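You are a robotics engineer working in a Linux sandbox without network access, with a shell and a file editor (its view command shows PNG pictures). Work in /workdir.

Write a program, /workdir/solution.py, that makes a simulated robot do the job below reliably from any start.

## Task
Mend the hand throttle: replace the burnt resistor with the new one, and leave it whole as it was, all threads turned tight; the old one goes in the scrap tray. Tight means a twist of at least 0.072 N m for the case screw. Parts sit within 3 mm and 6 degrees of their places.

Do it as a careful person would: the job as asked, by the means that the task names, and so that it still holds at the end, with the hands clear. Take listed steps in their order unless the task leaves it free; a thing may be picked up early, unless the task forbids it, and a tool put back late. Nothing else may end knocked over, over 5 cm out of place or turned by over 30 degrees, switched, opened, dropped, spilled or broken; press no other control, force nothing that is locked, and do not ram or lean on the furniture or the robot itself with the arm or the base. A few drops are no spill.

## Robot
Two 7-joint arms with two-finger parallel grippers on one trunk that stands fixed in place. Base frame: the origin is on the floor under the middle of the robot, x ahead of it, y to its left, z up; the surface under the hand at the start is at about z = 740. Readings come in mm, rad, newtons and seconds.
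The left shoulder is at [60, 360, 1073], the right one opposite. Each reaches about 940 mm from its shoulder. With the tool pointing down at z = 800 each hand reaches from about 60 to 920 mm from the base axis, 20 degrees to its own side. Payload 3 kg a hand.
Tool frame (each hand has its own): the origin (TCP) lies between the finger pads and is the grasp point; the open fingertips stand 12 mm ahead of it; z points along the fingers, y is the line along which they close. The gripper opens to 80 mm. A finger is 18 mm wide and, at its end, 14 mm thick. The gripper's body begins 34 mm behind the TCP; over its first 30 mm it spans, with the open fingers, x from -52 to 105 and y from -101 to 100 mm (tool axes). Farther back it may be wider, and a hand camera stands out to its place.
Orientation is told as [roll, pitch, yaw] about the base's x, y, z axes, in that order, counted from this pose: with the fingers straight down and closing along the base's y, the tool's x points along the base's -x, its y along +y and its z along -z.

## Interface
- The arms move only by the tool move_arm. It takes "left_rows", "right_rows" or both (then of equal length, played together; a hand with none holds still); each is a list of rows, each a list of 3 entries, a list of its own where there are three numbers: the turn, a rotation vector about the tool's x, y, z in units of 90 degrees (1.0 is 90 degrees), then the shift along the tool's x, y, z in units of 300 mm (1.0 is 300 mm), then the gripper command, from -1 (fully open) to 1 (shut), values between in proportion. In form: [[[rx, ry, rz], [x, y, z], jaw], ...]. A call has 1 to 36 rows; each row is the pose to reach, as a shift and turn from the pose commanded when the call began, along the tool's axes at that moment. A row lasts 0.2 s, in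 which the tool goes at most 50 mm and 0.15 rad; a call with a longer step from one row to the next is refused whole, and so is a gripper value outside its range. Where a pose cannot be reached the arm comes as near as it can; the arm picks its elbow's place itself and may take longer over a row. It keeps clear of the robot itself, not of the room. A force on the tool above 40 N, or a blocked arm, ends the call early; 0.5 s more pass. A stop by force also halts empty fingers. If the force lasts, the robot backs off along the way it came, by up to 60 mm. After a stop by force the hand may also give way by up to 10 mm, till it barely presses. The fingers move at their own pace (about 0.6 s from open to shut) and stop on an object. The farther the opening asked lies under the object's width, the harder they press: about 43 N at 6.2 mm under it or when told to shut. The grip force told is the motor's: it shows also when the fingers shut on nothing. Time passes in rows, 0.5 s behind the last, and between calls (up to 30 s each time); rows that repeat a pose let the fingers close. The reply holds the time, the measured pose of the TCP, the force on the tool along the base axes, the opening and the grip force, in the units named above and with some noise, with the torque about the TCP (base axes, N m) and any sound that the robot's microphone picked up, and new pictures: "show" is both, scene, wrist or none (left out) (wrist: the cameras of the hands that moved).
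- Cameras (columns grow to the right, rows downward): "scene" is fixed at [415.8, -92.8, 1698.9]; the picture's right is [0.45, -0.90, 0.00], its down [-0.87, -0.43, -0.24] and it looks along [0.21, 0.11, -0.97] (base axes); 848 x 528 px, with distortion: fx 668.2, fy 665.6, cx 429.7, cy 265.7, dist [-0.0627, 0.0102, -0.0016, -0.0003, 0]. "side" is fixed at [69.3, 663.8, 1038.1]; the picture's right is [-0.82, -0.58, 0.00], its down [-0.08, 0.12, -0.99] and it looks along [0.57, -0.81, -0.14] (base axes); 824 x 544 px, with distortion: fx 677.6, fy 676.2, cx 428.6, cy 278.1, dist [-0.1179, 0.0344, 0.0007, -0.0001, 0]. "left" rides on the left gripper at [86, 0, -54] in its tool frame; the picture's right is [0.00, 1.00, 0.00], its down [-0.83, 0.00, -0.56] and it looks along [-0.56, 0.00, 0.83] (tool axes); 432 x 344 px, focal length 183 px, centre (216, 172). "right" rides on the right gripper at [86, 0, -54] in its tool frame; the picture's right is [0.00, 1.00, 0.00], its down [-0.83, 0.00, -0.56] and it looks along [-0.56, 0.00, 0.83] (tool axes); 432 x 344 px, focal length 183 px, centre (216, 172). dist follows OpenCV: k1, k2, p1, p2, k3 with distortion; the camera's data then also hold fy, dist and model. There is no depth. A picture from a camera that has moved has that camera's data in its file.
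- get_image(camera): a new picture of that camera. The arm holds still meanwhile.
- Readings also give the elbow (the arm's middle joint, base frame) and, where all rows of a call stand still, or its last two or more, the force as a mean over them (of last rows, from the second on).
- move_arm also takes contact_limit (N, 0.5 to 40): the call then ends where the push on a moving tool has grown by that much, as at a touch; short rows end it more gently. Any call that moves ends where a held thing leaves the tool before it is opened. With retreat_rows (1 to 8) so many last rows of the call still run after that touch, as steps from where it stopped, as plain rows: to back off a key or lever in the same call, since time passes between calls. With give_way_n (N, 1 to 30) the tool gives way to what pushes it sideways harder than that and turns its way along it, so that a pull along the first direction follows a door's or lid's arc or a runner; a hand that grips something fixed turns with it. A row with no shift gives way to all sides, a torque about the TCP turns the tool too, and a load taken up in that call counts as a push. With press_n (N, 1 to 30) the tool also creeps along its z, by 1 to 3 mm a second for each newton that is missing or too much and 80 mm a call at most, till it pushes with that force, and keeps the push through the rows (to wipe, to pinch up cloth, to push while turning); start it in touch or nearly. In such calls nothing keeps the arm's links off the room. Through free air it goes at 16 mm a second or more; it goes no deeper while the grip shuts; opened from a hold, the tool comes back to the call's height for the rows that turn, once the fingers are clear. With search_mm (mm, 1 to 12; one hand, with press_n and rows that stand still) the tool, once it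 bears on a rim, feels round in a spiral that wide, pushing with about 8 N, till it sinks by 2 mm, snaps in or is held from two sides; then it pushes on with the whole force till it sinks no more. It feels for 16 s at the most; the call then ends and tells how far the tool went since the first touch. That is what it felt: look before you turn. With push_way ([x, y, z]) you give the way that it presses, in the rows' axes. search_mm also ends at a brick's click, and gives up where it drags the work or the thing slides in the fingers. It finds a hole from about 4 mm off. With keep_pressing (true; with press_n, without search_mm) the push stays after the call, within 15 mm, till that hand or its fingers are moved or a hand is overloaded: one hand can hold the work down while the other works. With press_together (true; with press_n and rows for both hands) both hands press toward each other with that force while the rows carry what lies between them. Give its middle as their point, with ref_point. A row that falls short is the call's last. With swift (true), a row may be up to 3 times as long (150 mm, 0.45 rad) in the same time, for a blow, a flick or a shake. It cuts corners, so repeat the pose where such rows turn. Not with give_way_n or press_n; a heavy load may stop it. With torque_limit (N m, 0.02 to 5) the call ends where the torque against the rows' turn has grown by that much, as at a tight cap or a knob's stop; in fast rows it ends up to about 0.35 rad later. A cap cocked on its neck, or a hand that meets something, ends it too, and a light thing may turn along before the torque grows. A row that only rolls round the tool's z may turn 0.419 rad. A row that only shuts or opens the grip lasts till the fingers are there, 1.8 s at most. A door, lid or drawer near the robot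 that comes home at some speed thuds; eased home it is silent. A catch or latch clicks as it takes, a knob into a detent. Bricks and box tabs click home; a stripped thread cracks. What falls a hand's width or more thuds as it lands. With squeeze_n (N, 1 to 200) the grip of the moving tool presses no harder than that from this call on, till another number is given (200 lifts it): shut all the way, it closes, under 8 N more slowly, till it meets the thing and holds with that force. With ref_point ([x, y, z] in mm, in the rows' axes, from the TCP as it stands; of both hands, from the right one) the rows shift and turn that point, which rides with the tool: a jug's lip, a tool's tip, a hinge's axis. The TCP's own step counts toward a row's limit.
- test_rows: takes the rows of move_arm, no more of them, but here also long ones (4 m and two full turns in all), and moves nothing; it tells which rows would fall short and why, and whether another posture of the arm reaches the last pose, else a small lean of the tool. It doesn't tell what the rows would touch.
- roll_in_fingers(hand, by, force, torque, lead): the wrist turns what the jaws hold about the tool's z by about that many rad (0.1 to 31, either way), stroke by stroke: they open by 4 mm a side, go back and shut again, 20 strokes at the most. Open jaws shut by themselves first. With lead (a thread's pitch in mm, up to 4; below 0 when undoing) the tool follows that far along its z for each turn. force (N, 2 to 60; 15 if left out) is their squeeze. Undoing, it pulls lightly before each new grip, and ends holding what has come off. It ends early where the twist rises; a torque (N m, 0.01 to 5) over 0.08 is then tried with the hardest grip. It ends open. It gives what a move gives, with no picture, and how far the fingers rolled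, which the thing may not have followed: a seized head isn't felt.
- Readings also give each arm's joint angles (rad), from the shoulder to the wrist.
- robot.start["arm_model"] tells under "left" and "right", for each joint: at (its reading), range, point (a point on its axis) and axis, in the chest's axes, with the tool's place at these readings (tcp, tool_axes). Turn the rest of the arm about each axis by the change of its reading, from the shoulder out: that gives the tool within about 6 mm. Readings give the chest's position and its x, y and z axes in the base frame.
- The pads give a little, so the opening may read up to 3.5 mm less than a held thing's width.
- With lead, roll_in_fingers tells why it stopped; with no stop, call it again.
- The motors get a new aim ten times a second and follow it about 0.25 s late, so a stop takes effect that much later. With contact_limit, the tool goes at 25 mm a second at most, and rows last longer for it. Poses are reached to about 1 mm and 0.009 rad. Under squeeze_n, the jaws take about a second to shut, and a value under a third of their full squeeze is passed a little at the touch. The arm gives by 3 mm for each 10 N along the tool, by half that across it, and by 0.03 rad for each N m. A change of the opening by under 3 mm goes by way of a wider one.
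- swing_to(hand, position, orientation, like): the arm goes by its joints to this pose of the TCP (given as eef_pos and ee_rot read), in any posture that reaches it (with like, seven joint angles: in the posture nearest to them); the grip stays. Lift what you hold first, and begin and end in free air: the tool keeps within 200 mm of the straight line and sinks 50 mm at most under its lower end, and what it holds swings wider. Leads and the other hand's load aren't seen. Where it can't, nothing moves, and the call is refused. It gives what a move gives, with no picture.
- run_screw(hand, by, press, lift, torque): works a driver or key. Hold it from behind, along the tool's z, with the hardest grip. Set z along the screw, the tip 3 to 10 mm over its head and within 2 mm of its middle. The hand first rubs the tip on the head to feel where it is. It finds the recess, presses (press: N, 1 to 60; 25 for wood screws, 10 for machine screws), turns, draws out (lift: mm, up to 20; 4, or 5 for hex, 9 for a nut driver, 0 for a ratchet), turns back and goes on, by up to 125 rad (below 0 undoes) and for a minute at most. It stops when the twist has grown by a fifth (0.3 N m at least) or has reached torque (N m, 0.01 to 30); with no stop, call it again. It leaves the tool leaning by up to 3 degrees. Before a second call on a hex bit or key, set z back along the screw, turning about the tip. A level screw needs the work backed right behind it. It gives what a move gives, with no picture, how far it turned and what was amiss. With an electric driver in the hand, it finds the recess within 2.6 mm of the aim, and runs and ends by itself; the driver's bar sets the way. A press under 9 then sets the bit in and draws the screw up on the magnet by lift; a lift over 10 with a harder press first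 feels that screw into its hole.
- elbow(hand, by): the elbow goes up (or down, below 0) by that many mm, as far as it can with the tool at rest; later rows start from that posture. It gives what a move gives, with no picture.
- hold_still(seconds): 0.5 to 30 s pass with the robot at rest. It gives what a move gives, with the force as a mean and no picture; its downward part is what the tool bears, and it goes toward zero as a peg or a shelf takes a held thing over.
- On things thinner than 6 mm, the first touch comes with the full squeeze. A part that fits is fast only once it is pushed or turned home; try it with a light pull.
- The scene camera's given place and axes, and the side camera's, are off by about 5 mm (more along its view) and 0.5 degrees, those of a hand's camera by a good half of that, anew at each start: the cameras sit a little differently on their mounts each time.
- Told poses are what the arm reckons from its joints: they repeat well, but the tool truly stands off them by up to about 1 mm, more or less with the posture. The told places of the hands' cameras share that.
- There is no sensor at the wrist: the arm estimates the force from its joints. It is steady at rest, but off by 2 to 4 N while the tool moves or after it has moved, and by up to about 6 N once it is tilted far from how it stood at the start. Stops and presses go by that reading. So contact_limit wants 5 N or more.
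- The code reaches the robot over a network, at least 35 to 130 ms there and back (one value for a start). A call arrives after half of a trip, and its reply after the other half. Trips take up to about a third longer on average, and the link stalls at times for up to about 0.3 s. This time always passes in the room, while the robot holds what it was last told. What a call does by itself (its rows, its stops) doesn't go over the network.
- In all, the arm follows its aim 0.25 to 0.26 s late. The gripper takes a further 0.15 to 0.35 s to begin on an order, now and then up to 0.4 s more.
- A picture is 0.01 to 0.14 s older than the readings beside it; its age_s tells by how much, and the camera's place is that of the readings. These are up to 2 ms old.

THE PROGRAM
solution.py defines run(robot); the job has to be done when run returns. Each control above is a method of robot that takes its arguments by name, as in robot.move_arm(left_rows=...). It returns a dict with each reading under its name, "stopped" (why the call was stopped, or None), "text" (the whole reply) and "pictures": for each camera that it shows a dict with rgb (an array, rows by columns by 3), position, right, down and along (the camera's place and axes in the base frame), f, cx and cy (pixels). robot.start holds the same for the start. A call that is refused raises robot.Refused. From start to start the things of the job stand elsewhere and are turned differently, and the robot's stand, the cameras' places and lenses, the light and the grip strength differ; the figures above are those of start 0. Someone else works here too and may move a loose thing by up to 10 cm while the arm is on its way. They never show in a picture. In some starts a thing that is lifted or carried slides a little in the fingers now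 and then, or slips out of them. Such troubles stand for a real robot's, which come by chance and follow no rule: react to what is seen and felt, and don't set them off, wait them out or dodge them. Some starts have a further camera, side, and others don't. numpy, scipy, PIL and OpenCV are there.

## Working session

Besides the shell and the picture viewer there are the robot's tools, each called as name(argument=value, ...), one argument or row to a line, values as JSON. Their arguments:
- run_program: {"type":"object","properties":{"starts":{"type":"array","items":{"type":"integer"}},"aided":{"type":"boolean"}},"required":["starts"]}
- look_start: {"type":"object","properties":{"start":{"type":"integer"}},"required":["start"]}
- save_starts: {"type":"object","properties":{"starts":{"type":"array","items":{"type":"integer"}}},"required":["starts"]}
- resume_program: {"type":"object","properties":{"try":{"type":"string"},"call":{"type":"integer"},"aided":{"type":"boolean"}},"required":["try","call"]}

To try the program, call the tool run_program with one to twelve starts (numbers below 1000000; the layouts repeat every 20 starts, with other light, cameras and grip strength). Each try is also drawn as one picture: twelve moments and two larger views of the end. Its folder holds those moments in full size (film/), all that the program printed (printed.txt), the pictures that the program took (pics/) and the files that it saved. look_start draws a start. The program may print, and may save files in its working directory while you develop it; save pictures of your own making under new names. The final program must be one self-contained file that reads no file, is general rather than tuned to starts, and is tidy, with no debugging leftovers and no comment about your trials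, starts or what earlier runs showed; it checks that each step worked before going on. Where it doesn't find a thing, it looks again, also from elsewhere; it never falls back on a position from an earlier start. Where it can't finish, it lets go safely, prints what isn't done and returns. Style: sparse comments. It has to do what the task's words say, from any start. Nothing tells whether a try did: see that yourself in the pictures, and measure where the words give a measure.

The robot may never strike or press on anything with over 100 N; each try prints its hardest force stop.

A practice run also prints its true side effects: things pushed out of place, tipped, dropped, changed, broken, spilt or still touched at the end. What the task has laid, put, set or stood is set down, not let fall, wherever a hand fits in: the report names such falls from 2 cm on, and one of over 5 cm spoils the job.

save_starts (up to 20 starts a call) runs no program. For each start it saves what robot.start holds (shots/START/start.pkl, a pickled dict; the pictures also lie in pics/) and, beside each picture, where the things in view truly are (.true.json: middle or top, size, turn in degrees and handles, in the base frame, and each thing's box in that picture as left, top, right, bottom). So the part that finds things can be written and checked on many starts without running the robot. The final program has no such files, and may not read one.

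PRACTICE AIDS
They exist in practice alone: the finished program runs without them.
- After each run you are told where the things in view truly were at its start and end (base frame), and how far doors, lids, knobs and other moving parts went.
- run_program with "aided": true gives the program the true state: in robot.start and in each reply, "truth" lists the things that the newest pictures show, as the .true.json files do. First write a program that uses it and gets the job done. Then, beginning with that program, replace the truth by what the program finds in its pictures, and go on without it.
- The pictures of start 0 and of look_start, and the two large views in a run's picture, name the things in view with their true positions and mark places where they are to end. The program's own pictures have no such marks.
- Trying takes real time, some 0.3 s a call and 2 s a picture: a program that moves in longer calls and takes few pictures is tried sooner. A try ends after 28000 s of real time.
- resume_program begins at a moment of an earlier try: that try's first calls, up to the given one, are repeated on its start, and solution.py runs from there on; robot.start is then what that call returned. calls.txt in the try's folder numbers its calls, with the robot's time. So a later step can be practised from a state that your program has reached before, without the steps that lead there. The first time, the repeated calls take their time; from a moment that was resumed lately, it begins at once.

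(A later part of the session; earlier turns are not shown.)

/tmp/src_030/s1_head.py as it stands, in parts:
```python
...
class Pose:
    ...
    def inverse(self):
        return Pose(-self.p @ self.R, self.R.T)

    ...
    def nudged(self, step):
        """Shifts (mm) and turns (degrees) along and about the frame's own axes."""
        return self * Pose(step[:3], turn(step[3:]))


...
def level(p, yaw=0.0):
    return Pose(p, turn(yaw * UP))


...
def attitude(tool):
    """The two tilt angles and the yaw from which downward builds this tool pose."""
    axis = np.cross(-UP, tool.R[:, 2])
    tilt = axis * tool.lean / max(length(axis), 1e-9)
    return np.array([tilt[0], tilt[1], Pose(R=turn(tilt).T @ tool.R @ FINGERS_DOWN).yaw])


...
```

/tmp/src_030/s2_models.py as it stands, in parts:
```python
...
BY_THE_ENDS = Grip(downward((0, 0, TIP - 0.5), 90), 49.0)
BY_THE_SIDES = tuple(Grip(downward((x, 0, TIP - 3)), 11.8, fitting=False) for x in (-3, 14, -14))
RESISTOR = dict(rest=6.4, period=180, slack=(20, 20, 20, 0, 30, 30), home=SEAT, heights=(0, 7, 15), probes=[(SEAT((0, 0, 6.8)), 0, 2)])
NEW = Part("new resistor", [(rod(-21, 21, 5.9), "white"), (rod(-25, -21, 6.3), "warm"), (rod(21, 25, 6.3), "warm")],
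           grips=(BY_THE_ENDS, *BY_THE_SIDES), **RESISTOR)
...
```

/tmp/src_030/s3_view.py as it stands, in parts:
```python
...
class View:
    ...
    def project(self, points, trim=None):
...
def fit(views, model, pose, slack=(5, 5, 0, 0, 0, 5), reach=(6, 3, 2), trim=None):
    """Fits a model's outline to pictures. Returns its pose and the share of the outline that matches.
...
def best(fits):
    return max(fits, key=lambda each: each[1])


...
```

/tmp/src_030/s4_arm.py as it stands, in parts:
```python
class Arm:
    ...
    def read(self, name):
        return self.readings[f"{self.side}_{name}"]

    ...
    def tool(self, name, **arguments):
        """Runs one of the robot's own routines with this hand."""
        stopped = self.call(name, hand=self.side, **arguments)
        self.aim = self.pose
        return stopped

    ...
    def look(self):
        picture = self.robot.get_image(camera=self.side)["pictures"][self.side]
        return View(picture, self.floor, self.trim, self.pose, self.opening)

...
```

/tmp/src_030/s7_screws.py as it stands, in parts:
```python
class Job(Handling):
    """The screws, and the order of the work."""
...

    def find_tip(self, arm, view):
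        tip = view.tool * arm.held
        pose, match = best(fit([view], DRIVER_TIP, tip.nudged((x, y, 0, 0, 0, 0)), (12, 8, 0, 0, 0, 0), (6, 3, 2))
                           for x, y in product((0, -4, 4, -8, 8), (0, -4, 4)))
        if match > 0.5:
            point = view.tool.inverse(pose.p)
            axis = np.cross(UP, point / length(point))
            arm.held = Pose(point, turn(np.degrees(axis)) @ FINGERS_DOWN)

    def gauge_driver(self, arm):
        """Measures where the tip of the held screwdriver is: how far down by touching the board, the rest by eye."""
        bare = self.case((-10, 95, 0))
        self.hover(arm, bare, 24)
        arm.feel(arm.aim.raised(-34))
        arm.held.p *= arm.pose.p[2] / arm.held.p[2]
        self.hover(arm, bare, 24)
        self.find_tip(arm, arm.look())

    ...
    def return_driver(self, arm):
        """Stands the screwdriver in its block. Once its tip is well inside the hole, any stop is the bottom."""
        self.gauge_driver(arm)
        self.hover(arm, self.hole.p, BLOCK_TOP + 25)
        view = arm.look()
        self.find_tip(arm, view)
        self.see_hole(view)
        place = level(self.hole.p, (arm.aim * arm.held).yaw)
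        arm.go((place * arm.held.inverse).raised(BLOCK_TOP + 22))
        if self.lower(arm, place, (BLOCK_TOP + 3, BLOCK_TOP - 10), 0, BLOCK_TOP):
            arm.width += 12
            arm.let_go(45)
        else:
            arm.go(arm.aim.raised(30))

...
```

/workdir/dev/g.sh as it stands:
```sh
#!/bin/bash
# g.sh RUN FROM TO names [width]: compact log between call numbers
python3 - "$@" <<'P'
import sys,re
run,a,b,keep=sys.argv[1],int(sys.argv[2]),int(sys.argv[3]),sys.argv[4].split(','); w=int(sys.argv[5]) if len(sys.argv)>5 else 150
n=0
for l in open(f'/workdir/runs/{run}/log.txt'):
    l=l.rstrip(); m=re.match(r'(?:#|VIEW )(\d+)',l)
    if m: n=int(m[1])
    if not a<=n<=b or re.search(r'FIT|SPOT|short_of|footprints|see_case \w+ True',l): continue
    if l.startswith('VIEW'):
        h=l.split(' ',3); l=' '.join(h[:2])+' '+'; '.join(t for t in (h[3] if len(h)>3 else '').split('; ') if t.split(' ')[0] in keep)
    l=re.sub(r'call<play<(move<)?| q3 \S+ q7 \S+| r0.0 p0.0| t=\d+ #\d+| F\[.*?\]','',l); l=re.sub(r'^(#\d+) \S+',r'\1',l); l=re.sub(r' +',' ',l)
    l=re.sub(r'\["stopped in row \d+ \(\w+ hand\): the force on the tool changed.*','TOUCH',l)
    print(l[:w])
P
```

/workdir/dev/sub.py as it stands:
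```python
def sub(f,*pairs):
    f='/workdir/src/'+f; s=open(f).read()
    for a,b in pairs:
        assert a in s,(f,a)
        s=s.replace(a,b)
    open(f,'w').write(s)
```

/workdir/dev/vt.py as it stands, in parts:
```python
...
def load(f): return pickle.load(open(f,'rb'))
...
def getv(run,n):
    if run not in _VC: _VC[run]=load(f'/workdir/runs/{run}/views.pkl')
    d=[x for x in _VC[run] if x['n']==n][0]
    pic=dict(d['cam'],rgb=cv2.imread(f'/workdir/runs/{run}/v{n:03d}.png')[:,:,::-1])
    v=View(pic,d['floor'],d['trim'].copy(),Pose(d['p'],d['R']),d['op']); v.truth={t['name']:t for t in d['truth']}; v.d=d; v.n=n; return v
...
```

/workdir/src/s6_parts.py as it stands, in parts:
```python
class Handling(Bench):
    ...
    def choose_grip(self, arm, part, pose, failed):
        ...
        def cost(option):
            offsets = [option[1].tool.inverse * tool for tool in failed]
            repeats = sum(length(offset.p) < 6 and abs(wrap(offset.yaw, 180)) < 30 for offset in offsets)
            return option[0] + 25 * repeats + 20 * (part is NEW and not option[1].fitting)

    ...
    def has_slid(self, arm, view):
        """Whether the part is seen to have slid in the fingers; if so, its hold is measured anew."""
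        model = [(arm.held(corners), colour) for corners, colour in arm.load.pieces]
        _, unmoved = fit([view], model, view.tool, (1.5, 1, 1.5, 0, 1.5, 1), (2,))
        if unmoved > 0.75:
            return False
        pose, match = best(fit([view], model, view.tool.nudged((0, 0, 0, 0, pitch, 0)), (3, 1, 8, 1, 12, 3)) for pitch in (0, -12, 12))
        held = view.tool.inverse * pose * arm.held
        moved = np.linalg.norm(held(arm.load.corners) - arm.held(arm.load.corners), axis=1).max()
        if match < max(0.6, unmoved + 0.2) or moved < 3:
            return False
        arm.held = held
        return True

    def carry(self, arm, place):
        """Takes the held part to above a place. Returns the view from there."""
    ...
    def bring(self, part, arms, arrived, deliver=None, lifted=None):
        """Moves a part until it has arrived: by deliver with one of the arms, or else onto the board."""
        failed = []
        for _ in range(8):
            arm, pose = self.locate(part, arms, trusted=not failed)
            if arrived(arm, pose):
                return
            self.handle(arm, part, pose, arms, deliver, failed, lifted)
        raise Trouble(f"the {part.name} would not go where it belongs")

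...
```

View /workdir/m0.png

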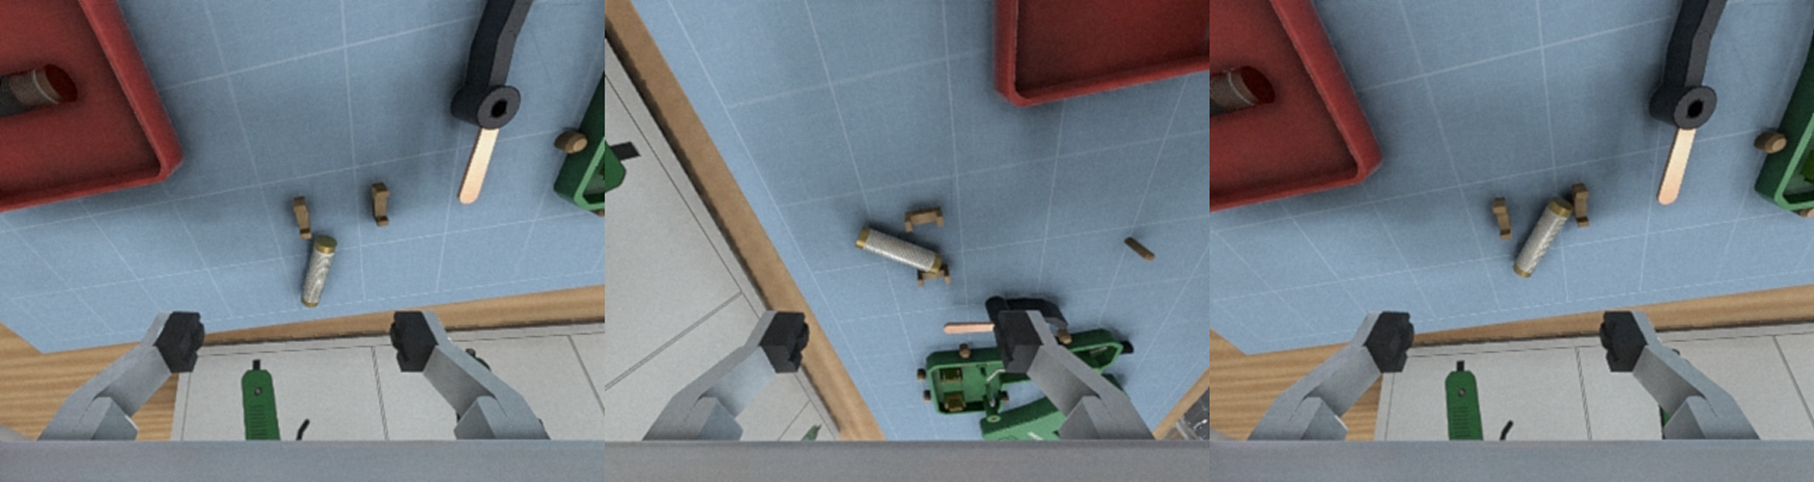

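```bash
cd /workdir; python3 - <<'E'
exec(open('/workdir/dev/sub.py').read())
sub('s2_models.py',('for x in (-3, 14, -14))','for x in (-3, 14, -14, 25, -25))'))
sub('s6_parts.py',('option[0] + 25 * repeats','option[0] + 40 * repeats'),('''        failed = []
        for _ in range(8):''','''        failed = []
        for _ in range(10):'''))
E
ls shots | head -30 | tr '\n' ' '; cat > dev/t31.py <<'E'
exec(open('/workdir/dev/vt.py').read())
import re
class R: pass
def job_for(run,n):
    r=R(); r.start=load('/workdir/shots/%d/start.pkl'%(int(run.split('start')[1])%20)); j=Job(r)
    for l in open(f'/workdir/runs/{run}/log.txt'):
        m=re.match(r"  FIT see_case\S* \['(case|throttle)'\] \[(\d+)\] \[(.*?)\] r\S+ p\S+ y(\S+) m(\S+)",l)
        if m and int(m[2])<=n and float(m[5])>.5: j.case=level([float(x) for x in m[3].split()],float(m[4]))
    return j
if __name__=='__main__':
    run='031_start46'; j=job_for(run,248); j.views=[getv(run,246),getv(run,248)]
    pose=level((826.79,-187.99,6.4),144.84); failed=[]
    for k in range(6):
        g=j.choose_grip(j.right,NEW,pose,failed); failed.append(g.tool); print(pose.inverse(g.tool.p),attitude(g.tool),g.width)
    j.views=[getv(run,226),getv(run,228)]; pose=level((850.56,-204.32,6.4),159.33)
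    g=j.choose_grip(j.right,NEW,pose,[]); print(pose.inverse(g.tool.p),attitude(g.tool),g.width)
E
python3 dev/t31.py; dev/g.sh 031_start41 486 545 screwdriver 130 | grep -v "feel\|find_tip\|go<travel" | head -60
```

```text
0 1 10 11 12 13 14 15 16 17 18 19 2 3 4 5 6 7 8 9 [-25.     2.02  11.81] [ 10.63  -7.49 -35.16] 11.8
[-14.     2.02  11.81] [ 10.63  -7.49 -35.16] 11.8
[15.25  0.    8.91] [ -4.61  -6.54 -35.16] 11.8
[23.75 -0.    8.91] [  4.61   6.54 -35.16] 11.8
[-25.     2.02  11.81] [ 10.63  -7.49 -35.16] 11.8
[ 0.    1.25 11.41] [ 6.54 -4.61 54.84] 49.0
[14.    2.02 11.81] [ 12.16  -4.59 -20.67] 11.8
#487 l go<pinch p[600.3 228. 32.4] rot[ 0. -7.9 -69.7] op40.0 gf0
#489 l grip<pinch<pick p[601.2 227.3 18.1] rot[ 0. -7.9 -69.7] op35.2 gf29
 = pinch 
#490 l go<pick p[600.3 227.4 49.4] rot[ 0. -7.9 -69.7] op35.2 gf29
 = pick fallen screwdriver 
#492 l grip<swing_upright<handle p[610.1 394.3 82.5] rot[ 0.2 42.9 -91.4] op35.8 gf10
#493 l go<swing_upright p[608.5 338.9 82.8] rot[ 0. -0.1 -91.8] op34.2 gf8
#494 l grip<swing_upright<handle p[608.5 338.9 82.6] rot[ 0. -0.1 -91.8] op33.8 gf28
 = hold_driver 
#495 l go<swing_upright p[611. 393.8 82.6] rot[ 0. -0.1 -91.8] op33.8 gf28
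 = swing_upright 
 = handle fallen screwdriver 
VIEW 500 screwdriver [576, 120, 817] y-31 t90
 = gauge_driver 
VIEW 502 screwdriver [606, 314, 853] y-31 t90
 = see_hole 
#503 l go<return_driver p[607.9 313.4 131.9] rot[ 0. 0. -1.5] op33.3 gf26
 = lower False
#507 l go<return_driver p[607.1 315.4 138. ] rot[ 0. 0.1 -1.5] op33.1 gf26
 = return_driver 
VIEW 512 screwdriver [576, 120, 817] y-29 t90
 = gauge_driver 
VIEW 514 screwdriver [606, 314, 853] y-27 t90
 = see_hole 
#515 l go<return_driver p[607.8 314.2 131.4] rot[ 0. 0. -1.5] op32.7 gf24
 = lower False
#519 l go<return_driver p[608.4 314.9 137.2] rot[-0.2 -0.1 -1.5] op32.6 gf24
 = return_driver 
VIEW 524 screwdriver [575, 120, 818] y-23 t90
 = gauge_driver 
VIEW 526 screwdriver [605, 315, 854] y-18 t90
 = see_hole 
#527 l go<return_driver p[607.3 313.7 131.1] rot[ 0.1 0.2 -1.5] op32.5 gf24
 = lower False
#531 l go<return_driver p[608.3 313.9 138. ] rot[ 0.1 0.2 -1.6] op32.3 gf23
 = return_driver 
VIEW 536 screwdriver [575, 120, 818] y-12 t90
 = gauge_driver 
VIEW 538 screwdriver [605, 314, 853] y-9 t90
 = see_hole 
#539 l go<return_driver p[607.3 314.8 131.6] rot[ 6.6 -3.1 -1.8] op32.1 gf29
#544 l lower<return_driver p[608.5 313.8 92.6] rot[ 6.4 -3.3 -1.8] op32.0 gf29
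 = lower True
#545 l grip<let_go<return_driver p[607.9 314.5 92.8] rot[ 6.7 -2.9 -1.9] op55.0 gf0
```

```bash
cd /workdir; dev/g.sh 031_start41 499 507 screwdriver 130; dev/g.sh 031_start41 538 561 screwdriver 130 | grep -v "go<travel"; grep "FIT best<find_tip" runs/031_start41/log.txt | grep -v m0.00 | tail -22 | cut -c22-110; python3 -c "
import cv2, numpy as np
ims=[cv2.imread('runs/031_start41/v%03d.png'%n)[100:344,96:336] for n in (500,502,526,538)]
m=np.hstack(ims)
cv2.imwrite('m0.png',cv2.resize(m,None,fx=2,fy=2,interpolation=cv2.INTER_CUBIC))"
```

```text
#499 l go<travel p[577.3 120.3 97.8] rot[ 0.1 0.1 -1.8] op33.4 gf26
VIEW 500 screwdriver [576, 120, 817] y-31 t90
 = find_tip 
 = gauge_driver 
#501 l go<travel p[607.6 315.1 134.1] rot[-0.1 0. -1.4] op33.3 gf27
VIEW 502 screwdriver [606, 314, 853] y-31 t90
 = find_tip 
 = see_hole 
#503 l go<return_driver p[607.9 313.4 131.9] rot[ 0. 0. -1.5] op33.3 gf26
#504 l feel<lower p[607.8 314.1 112.1] rot[ 0. 0. -1.5] op33.3 gf27
 = feel -0.29
#505 l feel<lower p[608. 314.1 108.3] rot[ 0. 0. -1.5] op33.2 gf26 TOUCH
#506 l feel<lower p[608. 314.2 108.3] rot[ 0. 0. -1.5] op33.1 gf26 TOUCH
 = feel 8.90
 = lower False
#507 l go<return_driver p[607.1 315.4 138. ] rot[ 0. 0.1 -1.5] op33.1 gf26
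 = return_driver 
VIEW 538 screwdriver [605, 314, 853] y-9 t90
 = find_tip 
 = see_hole 
#539 l go<return_driver p[607.3 314.8 131.6] rot[ 6.6 -3.1 -1.8] op32.1 gf29
#540 l feel<lower p[608.1 313.9 112. ] rot[ 6.5 -3. -1.8] op32.1 gf29
 = feel -0.59
#541 l feel<lower p[608.7 314.2 99.6] rot[ 6.6 -3.1 -1.8] op32.1 gf29
 = feel 0.01
#542 l feel<lower p[608.8 313.6 92.6] rot[ 6.5 -3.1 -1.8] op32.0 gf29 TOUCH
#543 l feel<lower p[608.8 313.7 92.5] rot[ 6.5 -3.1 -1.8] op32.0 gf29 TOUCH
 = feel 17.94
#544 l lower<return_driver p[608.5 313.8 92.6] rot[ 6.4 -3.3 -1.8] op32.0 gf29
 = lower True
#545 l grip<let_go<return_driver p[607.9 314.5 92.8] rot[ 6.7 -2.9 -1.9] op55.0 gf0
#546 l go<let_go p[606. 309.2 137.4] rot[ 6.7 -2.9 -1.9] op55.0 gf0
 = return_driver 
VIEW 548 screwdriver [613, 318, 794] y112 t86
VIEW 550 screwdriver [613, 318, 794] y112 t86
VIEW 552 screwdriver [613, 318, 794] y112 t86
 = find_driver [613.78 314.36 74.78] y0.00
 = tighten_with_driver 
 = tighten_screws 
VIEW 554 screwdriver [613, 318, 794] y112 t86
#556 l go<pinch p[584.6 48.8 42.1] rot[ -0.2 0. -43.4] op19.5 gf0
#557 l feel<pinch p[584.9 49.7 26.9] rot[ -0.2 0. -43.4] op19.5 gf0
 = feel 0.09
#558 l grip<pinch<caught p[584.9 49.8 26.7] rot[ -0.2 0. -43.4] op5.1 gf29
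 = pinch 
#559 l grip<let_go<caught p[584.8 49.7 26.7] rot[ -0.2 0. -43.4] op12.1 gf0
#560 l go<let_go p[584.7 49.7 51.9] rot[ -0.2 0. -43.4] op12.1 gf0
 = set_trigger throttle 
 = clear_hands 
] [436] [583.94 113.74  24.12] r-0.2 p0.0 y-1.72 m0.69 delta [ 2.34 -2.25  0.  ] r0.0 p0.
] [436] [583.97 113.74  24.12] r-0.2 p0.0 y-1.72 m0.69 delta [-1.63 -2.25  0.  ] r0.0 p0.
] [445] [578.42 121.18  23.63] r-4.6 p-4.7 y-1.42 m0.77 delta [-0.09  0.43 -0.  ] r0.0 p0
] [445] [578.42 121.16  23.63] r-4.6 p-4.7 y-1.42 m0.77 delta [-0.09  4.41  0.  ] r0.0 p0
] [445] [578.43 121.2   23.63] r-4.6 p-4.7 y-1.42 m0.77 delta [-0.08 -3.55  0.  ] r0.0 p0
] [445] [578.4  121.18  23.63] r-4.6 p-4.7 y-1.42 m0.77 delta [3.89 0.44 0.  ] r0.0 p0.0 
] [538] [604.11 305.01  59.91] r-0.1 p-0.1 y-1.55 m0.77 delta [-0.01 -4.55  0.  ] r0.0 p0
] [538] [599.19 305.72  59.9 ] r-0.1 p-0.1 y-1.55 m0.38 delta [-0.94 -3.98  0.  ] r0.0 p0
```

View /workdir/m0.png

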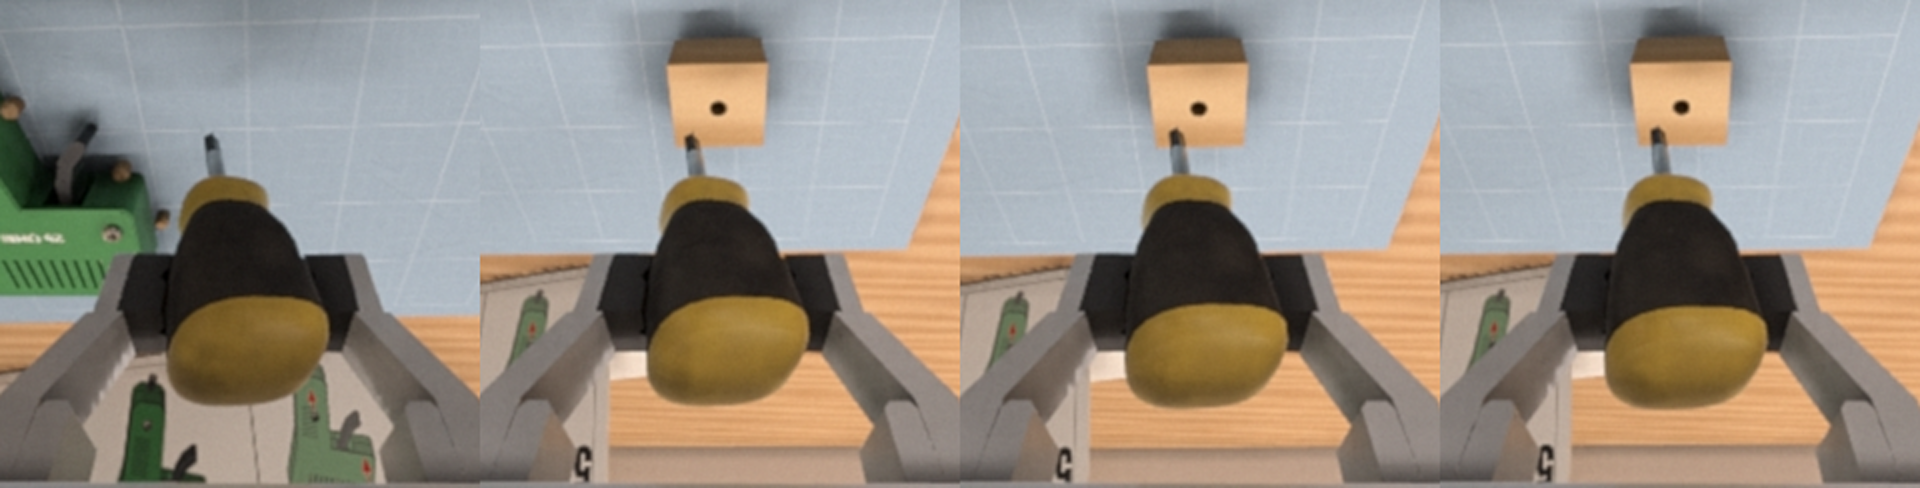

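```bash
cd /workdir; python3 - <<'E'
exec(open('/workdir/dev/sub.py').read())
sub('s7_screws.py',
('''    def find_tip(self, arm, view):
        tip = view.tool * arm.held
''','''    def find_tip(self, arm, view, span):
        tip, steps = view.tool * arm.held, range(-span, span + 1, 4)
'''),
('product((0, -4, 4, -8, 8), (0, -4, 4))','product(steps, steps)'),
('self.find_tip(arm, arm.look())','self.find_tip(arm, arm.look(), 16)'),
('self.find_tip(arm, view)\n','self.find_tip(arm, view, 4)\n'))
E
dev/g.sh 031_start58 563 582 screwdriver 150 | grep -v "feel "; echo; dev/g.sh 031_start47 303 335 new 130 | grep -v "feel "
```

```text
VIEW 563 screwdriver [740, 118, 762] y-63 t22
#564 l go<travel p[749.1 112.7 89. ] rot[ -0.1 0. -11.2] op79.9 gf0
VIEW 565 screwdriver [740, 118, 762] y-63 t22
 = measure fallen screwdriver [728.64 141.83 17. ] y-62.45 m0.74
 = choose_grip fallen screwdriver [729.75 139.7 17.69] [ -7. -4. -62.] w32
#566 l go<travel p[727. 143.6 46.9] rot[ -0.1 -7.9 -62.6] op40.0 gf0
#567 l go<pinch p[729.2 141.9 32.4] rot[ 0. -7.9 -62.5] op40.0 gf0
#568 l feel<pinch p[728.8 139.7 17.4] rot[ 0. -7.9 -62.5] op40.0 gf0
#569 l grip<pinch<pick p[728.9 139.8 17.4] rot[ -0.1 -7.9 -62.5] op35.1 gf21
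 = pinch 
#570 l go<pick p[728.6 139.7 49. ] rot[ 0. -7.8 -62.5] op35.1 gf21
 = pick fallen screwdriver 
#571 l go<travel p[761.5 393.7 83.6] rot[ -0.2 43.2 -91.3] op35.1 gf21
#572 l grip<swing_upright<handle p[761.5 393.9 83.2] rot[ -0.2 43.1 -91.3] op35.4 gf9
#573 l go<swing_upright p[759.7 338.6 83.3] rot[ -0.1 0. -91.2] op33.9 gf7
#574 l grip<swing_upright<handle p[759.7 339. 82.9] rot[ -0.1 0. -91.2] op33.7 gf21
 = hold_driver 
#575 l go<swing_upright p[761.1 394.2 83.6] rot[ -0.1 -0.1 -91.2] op33.7 gf20
 = swing_upright 
 = handle fallen screwdriver 
#576 l go<travel p[746.9 263.2 122.1] rot[ -0.2 -0.1 -49.1] op0.0 gf16 ['stopped in row 9 (left hand): the held thing left the tool; the commanded pos
 TROUBLE gauge_driver the screwdriver slipped out of the fingers
 TROUBLE drive the screwdriver slipped out of the fingers
#577 l grip<let_go<tighten_with_driver p[747.2 266.8 122. ] rot[ -0.1 0. -49. ] op42.8 gf0
#578 l go<let_go p[747.1 267. 166.6] rot[ -0.1 0. -49. ] op42.8 gf0
#579 l go<travel p[785.2 302.3 201. ] rot[ 0. 0. -1.3] op79.8 gf0
VIEW 580 screwdriver [743, 396, 762] y-83 t22
#581 l go<travel p[731.4 359.6 150.6] rot[ 0.1 0. -91.3] op79.8 gf0
VIEW 582 screwdriver [743, 396, 762] y-83 t22

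#303 l go<travel p[654.5 -43.7 70. ] rot[ -0.3 0. -175.8] op56.0 gf0
#304 l go<travel p[653.2 -44. 48. ] rot[ 0. -0.3 168.9] op56.0 gf0
#305 l go<pinch p[653.3 -44. 32.9] rot[ 0. -0.3 168.4] op56.0 gf0
#306 l feel<pinch p[652. -44.1 18.1] rot[ 0. -0.3 168.5] op56.0 gf0
#307 l grip<pinch<pick p[652.1 -44. 18.3] rot[ 0. -0.3 168.5] op49.0 gf43
 = pinch 
#308 l go<pick p[652.3 -44. 48.9] rot[ 0. -0.3 168.5] op49.0 gf43
 = pick new resistor 
#309 l go<travel p[711.8 74.2 48.9] rot[ 0.3 -0.1 178.4] op49.0 gf43
VIEW 310 new [712, 75, 783] y-92 t78
 = has_slid True
#311 l go<travel p[708.6 75.1 45. ] rot[ 0.2 -0.1 178.4] op49.0 gf43
VIEW 312 new [708, 75, 779] y-92 t78
#313 l feel<lower p[708.1 73.8 34.7] rot[ 0.2 -0.1 178.4] op49.0 gf43
#314 l feel<lower p[708.8 73.7 29.5] rot[ 0.2 0. 178.4] op49.0 gf43 TOUCH
#315 l feel<lower p[708.8 74.2 29.4] rot[ 0. 0.1 178.4] op49.0 gf43 TOUCH
#316 l lower<deliver p[708.5 73.9 29.8] rot[ 0. 0.1 178.4] op49.0 gf43
 = lower False
#317 l go<travel p[708.7 75.9 44.7] rot[ 0.1 0. 178.5] op49.0 gf44
VIEW 318 new [708, 76, 779] y-92 t77
#319 l feel<lower p[708.1 75.4 35.4] rot[ 0. 0. 178.5] op49.0 gf43 TOUCH
#320 l feel<lower p[708.2 75.2 34.5] rot[ 0. 0.1 178.5] op49.0 gf43
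#321 l feel<lower p[709.1 75.6 29.6] rot[ 0.2 0.2 178.6] op49.0 gf43 TOUCH
#322 l feel<lower p[709.1 75.6 29.5] rot[ 0. 0.3 178.8] op49.0 gf43 TOUCH
#323 l lower<deliver p[708.4 75.7 30.3] rot[ 0.1 0.5 178.8] op49.0 gf43
 = lower False
#324 l go<travel p[708.2 73.1 44.9] rot[ 0. 0.3 178.8] op49.0 gf43
VIEW 325 new [708, 73, 779] y-91 t77
#326 l feel<lower p[708.7 73. 35.3] rot[ 0.1 0.3 178.8] op49.0 gf43
#327 l feel<lower p[709.1 72.9 35.4] rot[ 0. 0.3 178.8] op49.0 gf43 TOUCH
#328 l feel<lower p[708.8 72.4 35.6] rot[ 0.1 0.3 178.8] op49.0 gf43 TOUCH
#329 l lower<deliver p[708.1 73.3 35.3] rot[ 0. 0.3 178.8] op49.0 gf43
 = lower False
#330 l go<travel p[648.2 -42.7 44.8] rot[ -0.2 -5.2 168.4] op49.0 gf43
VIEW 331 new [647, -42, 779] y-102 t83
 = has_slid False
#332 l feel<lower p[649. -43.6 18.3] rot[ -0.2 -5.2 168.4] op49.0 gf43 TOUCH
#333 l feel<lower p[649.1 -43.6 18.2] rot[ -0.2 -5.2 168.4] op49.0 gf43 TOUCH
#334 l lower<set_down p[649.1 -43.7 18.2] rot[ -0.2 -5.2 168.4] op49.0 gf43
 = lower True
#335 l grip<let_go<release p[649. -43.8 18.2] rot[ -0.2 -5.2 168.4] op56.0 gf0
```

```bash
cd /workdir; for r in 031_start47:310 031_start50:356 031_start50:226 031_start47:152 030_start38:314; do run=${r%:*}; n=${r#*:}; echo $r; grep -A7 "^VIEW $n " runs/$run/log.txt | grep "FIT.*has_slid" | cut -c1-170 | sed 's/.*\] \[[0-9]*\] //'; done; grep -h "FIT has_slid" runs/030_*/log.txt runs/031_*/log.txt | sed 's/.* m\([01]\.[0-9]*\) .*/\1/' | sort -n | head -40 | tr '\n' ' '; python3 -c "
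import cv2, numpy as np
ims=[cv2.imread('runs/%s/v%03d.png'%n)[100:344,66:366] for n in (('031_start47',310),('031_start50',356),('030_start38',314))]
m=np.hstack(ims)
cv2.imwrite('m0.png',cv2.resize(m,None,fx=2,fy=2,interpolation=cv2.INTER_CUBIC))"
```

```text
031_start47:310
[712.17  74.19  49.34] r179.7 p-0.0 y-1.41 m0.56 delta [ 0.36 -0.   -0.54] r-0.0 p0.1 y-0.17 
[714.94  74.13  52.75] r179.7 p-5.2 y-1.33 m0.94 delta [ 3.13  0.   -3.96] r-0.1 p5.3 y-0.22 
[716.65  73.98  52.6 ] r179.6 p4.4 y-1.79 m0.92 delta [ 3.95  0.11 -4.73] r-0.1 p7.7 y0.19 
[712.85  74.08  52.47] r179.6 p-18.8 y-1.27 m0.90 delta [ 1.78  0.11 -3.38] r-0.1 p6.9 y-0.21 
031_start50:356
[508.9   72.81  50.94] r179.9 p-0.1 y-0.12 m0.75 delta [-0.39  0.   -1.24] r0.0 p-0.1 y-0.26 
[510.61  72.81  53.47] r179.9 p-3.5 y0.08 m0.98 delta [ 1.32 -0.01 -3.77] r-0.0 p3.3 y-0.45 
[512.13  72.88  53.11] r179.9 p6.0 y-0.14 m0.98 delta [ 2.07 -0.09 -3.92] r-0.0 p5.8 y-0.25 
[509.3   72.97  53.69] r179.8 p-13.8 y0.14 m0.98 delta [ 0.84 -0.16 -3.9 ] r0.1 p1.6 y-0.48 
031_start50:226
[482.72 190.12  53.94] r-180.0 p-0.8 y-141.87 m0.68 delta [-1.03  0.61 -0.94] r0.0 p1.1 y0.37 
[483.19 190.36  52.61] r179.6 p-3.0 y-141.96 m0.99 delta [-1.54  0.51  0.39] r-0.4 p3.3 y0.46 
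[483.21 190.35  52.59] r179.6 p-3.0 y-141.97 m0.99 delta [-1.43  0.49  0.73] r-0.3 p15.2 y0.49 
[484.38 190.59  46.63] r-179.7 p-11.3 y-142.84 m0.68 delta [-3.86 -0.05  5.7 ] r0.0 p-0.5 y1.31 
031_start47:152
[647.08 187.14  51.19] r179.9 p1.8 y-171.90 m0.56 delta [ 0.16 -0.24  0.91] r-0.0 p-1.5 y0.03 
[646.33 187.95  46.19] r179.9 p5.1 y-172.58 m0.89 delta [0.81 0.65 5.91] r-0.0 p-4.8 y0.70 
[646.35 187.94  46.18] r179.8 p5.1 y-172.57 m0.88 delta [2.01 0.64 5.62] r0.1 p7.2 y0.70 
[649.22 187.58  44.29] r179.8 p-10.6 y-172.41 m0.32 delta [-3.57 -0.12  7.24] r-0.2 p-1.1 y0.55 
030_start38:314
[758.44  41.09  53.12] r180.0 p0.6 y-13.87 m0.63 delta [ 1.01 -0.24  1.18] r-0.0 p-0.7 y0.37 
[758.55  40.67  50.34] r180.0 p1.5 y-12.58 m0.97 delta [1.22 0.15 3.96] r-0.0 p-1.6 y-0.92 
[758.54  40.66  50.42] r-180.0 p1.7 y-12.56 m0.96 delta [1.98 0.16 3.55] r-0.2 p10.2 y-0.95 
[757.88  41.05  53.25] r-179.9 p-7.6 y-13.42 m0.50 delta [ 0.24 -0.07  1.12] r0.1 p-4.5 y-0.08 
0.00 0.40 0.43 0.44 0.50 0.52 0.54 0.56 0.56 0.56 0.59 0.60 0.60 0.61 0.63 0.64 0.65 0.66 0.68 0.68 0.68 0.68 0.68 0.68 0.69 0.70 0.71 0.71 0.72 0.72 0.73 0.73 0.73 0.74 0.75 0.75 0.75 0.75 0.76 0.76 
```

View /workdir/m0.png

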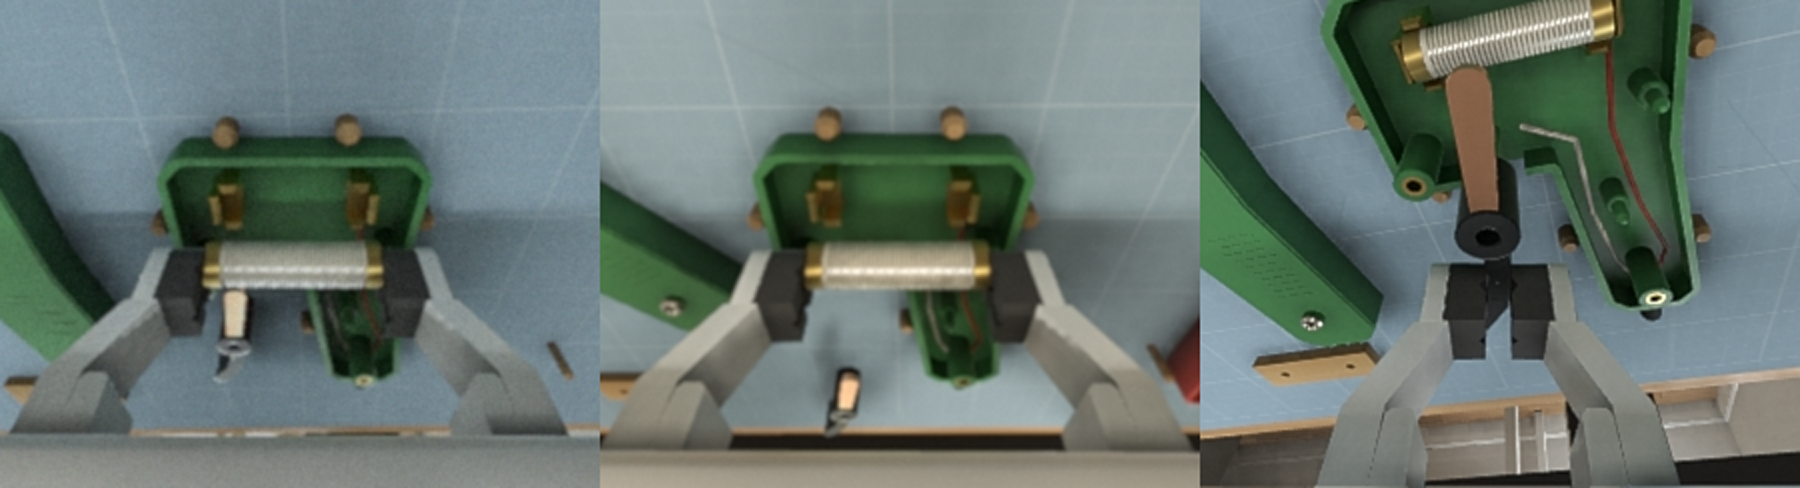

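```bash
cd /workdir; python3 - <<'E'
exec(open('/workdir/dev/sub.py').read())
sub('s6_parts.py',
('''        pose, match = best(fit([view], model, view.tool.nudged((0, 0, 0, 0, pitch, 0)), (3, 1, 8, 1, 12, 3)) for pitch in (0, -12, 12))
        held = view.tool.inverse * pose * arm.held
        moved = np.linalg.norm(held(arm.load.corners) - arm.held(arm.load.corners), axis=1).max()
        if match < max(0.6, unmoved + 0.2) or moved < 3:
            return False
        arm.held = held
        return True
''','''        pose, match = best(fit([view], model, view.tool.nudged((0, 0, 0, 0, pitch, 0)), (3, 1, 8, 1, 12, 3))
                           for pitch in (0, -12, 12))
        centres = [corners.mean(0) for corners, _ in model]
        pixels = np.linalg.norm(view.project(pose(centres)) - view.project(view.tool(centres)), axis=1).max()
        if match < max(0.6, unmoved + 0.2) or pixels < 4:
            return False
        arm.held = view.tool.inverse * pose * arm.held
        return True
'''))
E
awk 'length>120{print FILENAME":"FNR": "$0}' src/*.py | sed 's/^src.//'; python3 -m pyflakes --version 2>/dev/null; python3 -m pycodestyle --version 2>/dev/null
```

```text
s1_head.py:124:     sides = [np.linspace(a, b, int(length(np.subtract(b, a)) / step) + 2) for a, b in zip(outline, np.roll(outline, -1, 0))]
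s2_models.py:15: OUTLINES = ([(27, -44.6), (83.1, -46.1), (91.3, -38), (91.3, 37.3), (83.3, 45.5), (29.2, 45.5), (25.8, 42.3), (25.4, -4.2)],
s2_models.py:28:                        prism(circle(*PIVOT.p[:2], 2), 22), *(rim(rectangle(65, 78, y - 1, y + 1), STOP_TOP) for y in (-27, 27)),
s2_models.py:52: RESISTOR = dict(rest=6.4, period=180, slack=(20, 20, 20, 0, 30, 30), home=SEAT, heights=(0, 7, 15), probes=[(SEAT((0, 0, 6.8)), 0, 2)])
s2_models.py:65: DRIVER = Part("screwdriver", [(lathe((-21.5, 12.4), (-10, 16.4), (12, 17)), "black"), (lathe((-30.5, 13), (-21.5, 13)), "yellow"),
s3_view.py:169:     return np.array([cv2.pointPolygonTest(outline, (float(x), float(y)), True) > -margin for x, y in points[:, :2]], bool)
s4_arm.py:110:             stopped = self.play([(Rotation.from_matrix(step.R).as_rotvec(), step.p, self.jaw) for step in steps], **options)
s4_arm.py:121:         self.aim = self.aim.nudged(share * np.concatenate([miss.p, Rotation.from_matrix(miss.R).as_rotvec(degrees=True)]))
s4_arm.py:136:         corners = [self.within_reach(pose.raised(height - pose.p[2]), 2) for pose in (start, target) if pose.p[2] < height - 1]
s5_job.py:51:             views = [arm.look_at(self.case(THROTTLE.middle), self.case.yaw + arm.sign * yaw, height, ahead, arm.sign * aside)
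s5_job.py:142:         elif part.home and (self.over_case(guess.p, 60) or part is not BURNT and arm.spare(downward(self.case.p)) > -80):
s5_job.py:147:             self.views = [arm.look_at(point, self.case.yaw - 10 - extra * arm.sign, part.viewing_height, 15) for extra in (90, 0)]
s5_job.py:150:                 roughs = [rough for height in part.heights for rough, _ in spot(self.views[1], part, guess.p, 150, part.rest + height, 2)]
s5_job.py:201:         fingers = [grip.tool(prism(rectangle(-9, 9, -grip.width / 2 - 20, grip.width / 2 + 20), 0)) for grip in part.grips]
s5_job.py:215:         """Where an arm can lay a part down so that the taker reaches it too, clear of the leaflet and the screwdriver."""
s6_parts.py:18:                 tool = pose * grip.tool * level(middle, flip) * Pose(R=turn((roll, pitch, 0))) * Pose(np.negative(middle))
s6_parts.py:23:                 if palm[:, 2].min() < 25 or inside(PALM[:, :2], posts, 19).any() or arm.spare(tool) < 2 or abs(arm.winding(tool)) > 145:
s6_parts.py:26:                 cost += 0.3 * max(0, self.case.inverse(palm)[:, 0].max() - 185) + 0.5 * max(0, abs(arm.winding(tool)) - 115)
s6_parts.py:115:                 target = downward(self.case(point) - flat * np.radians(pitch) * UP, self.case.yaw, (0, pitch)) * Pose(-TIP * UP)
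```

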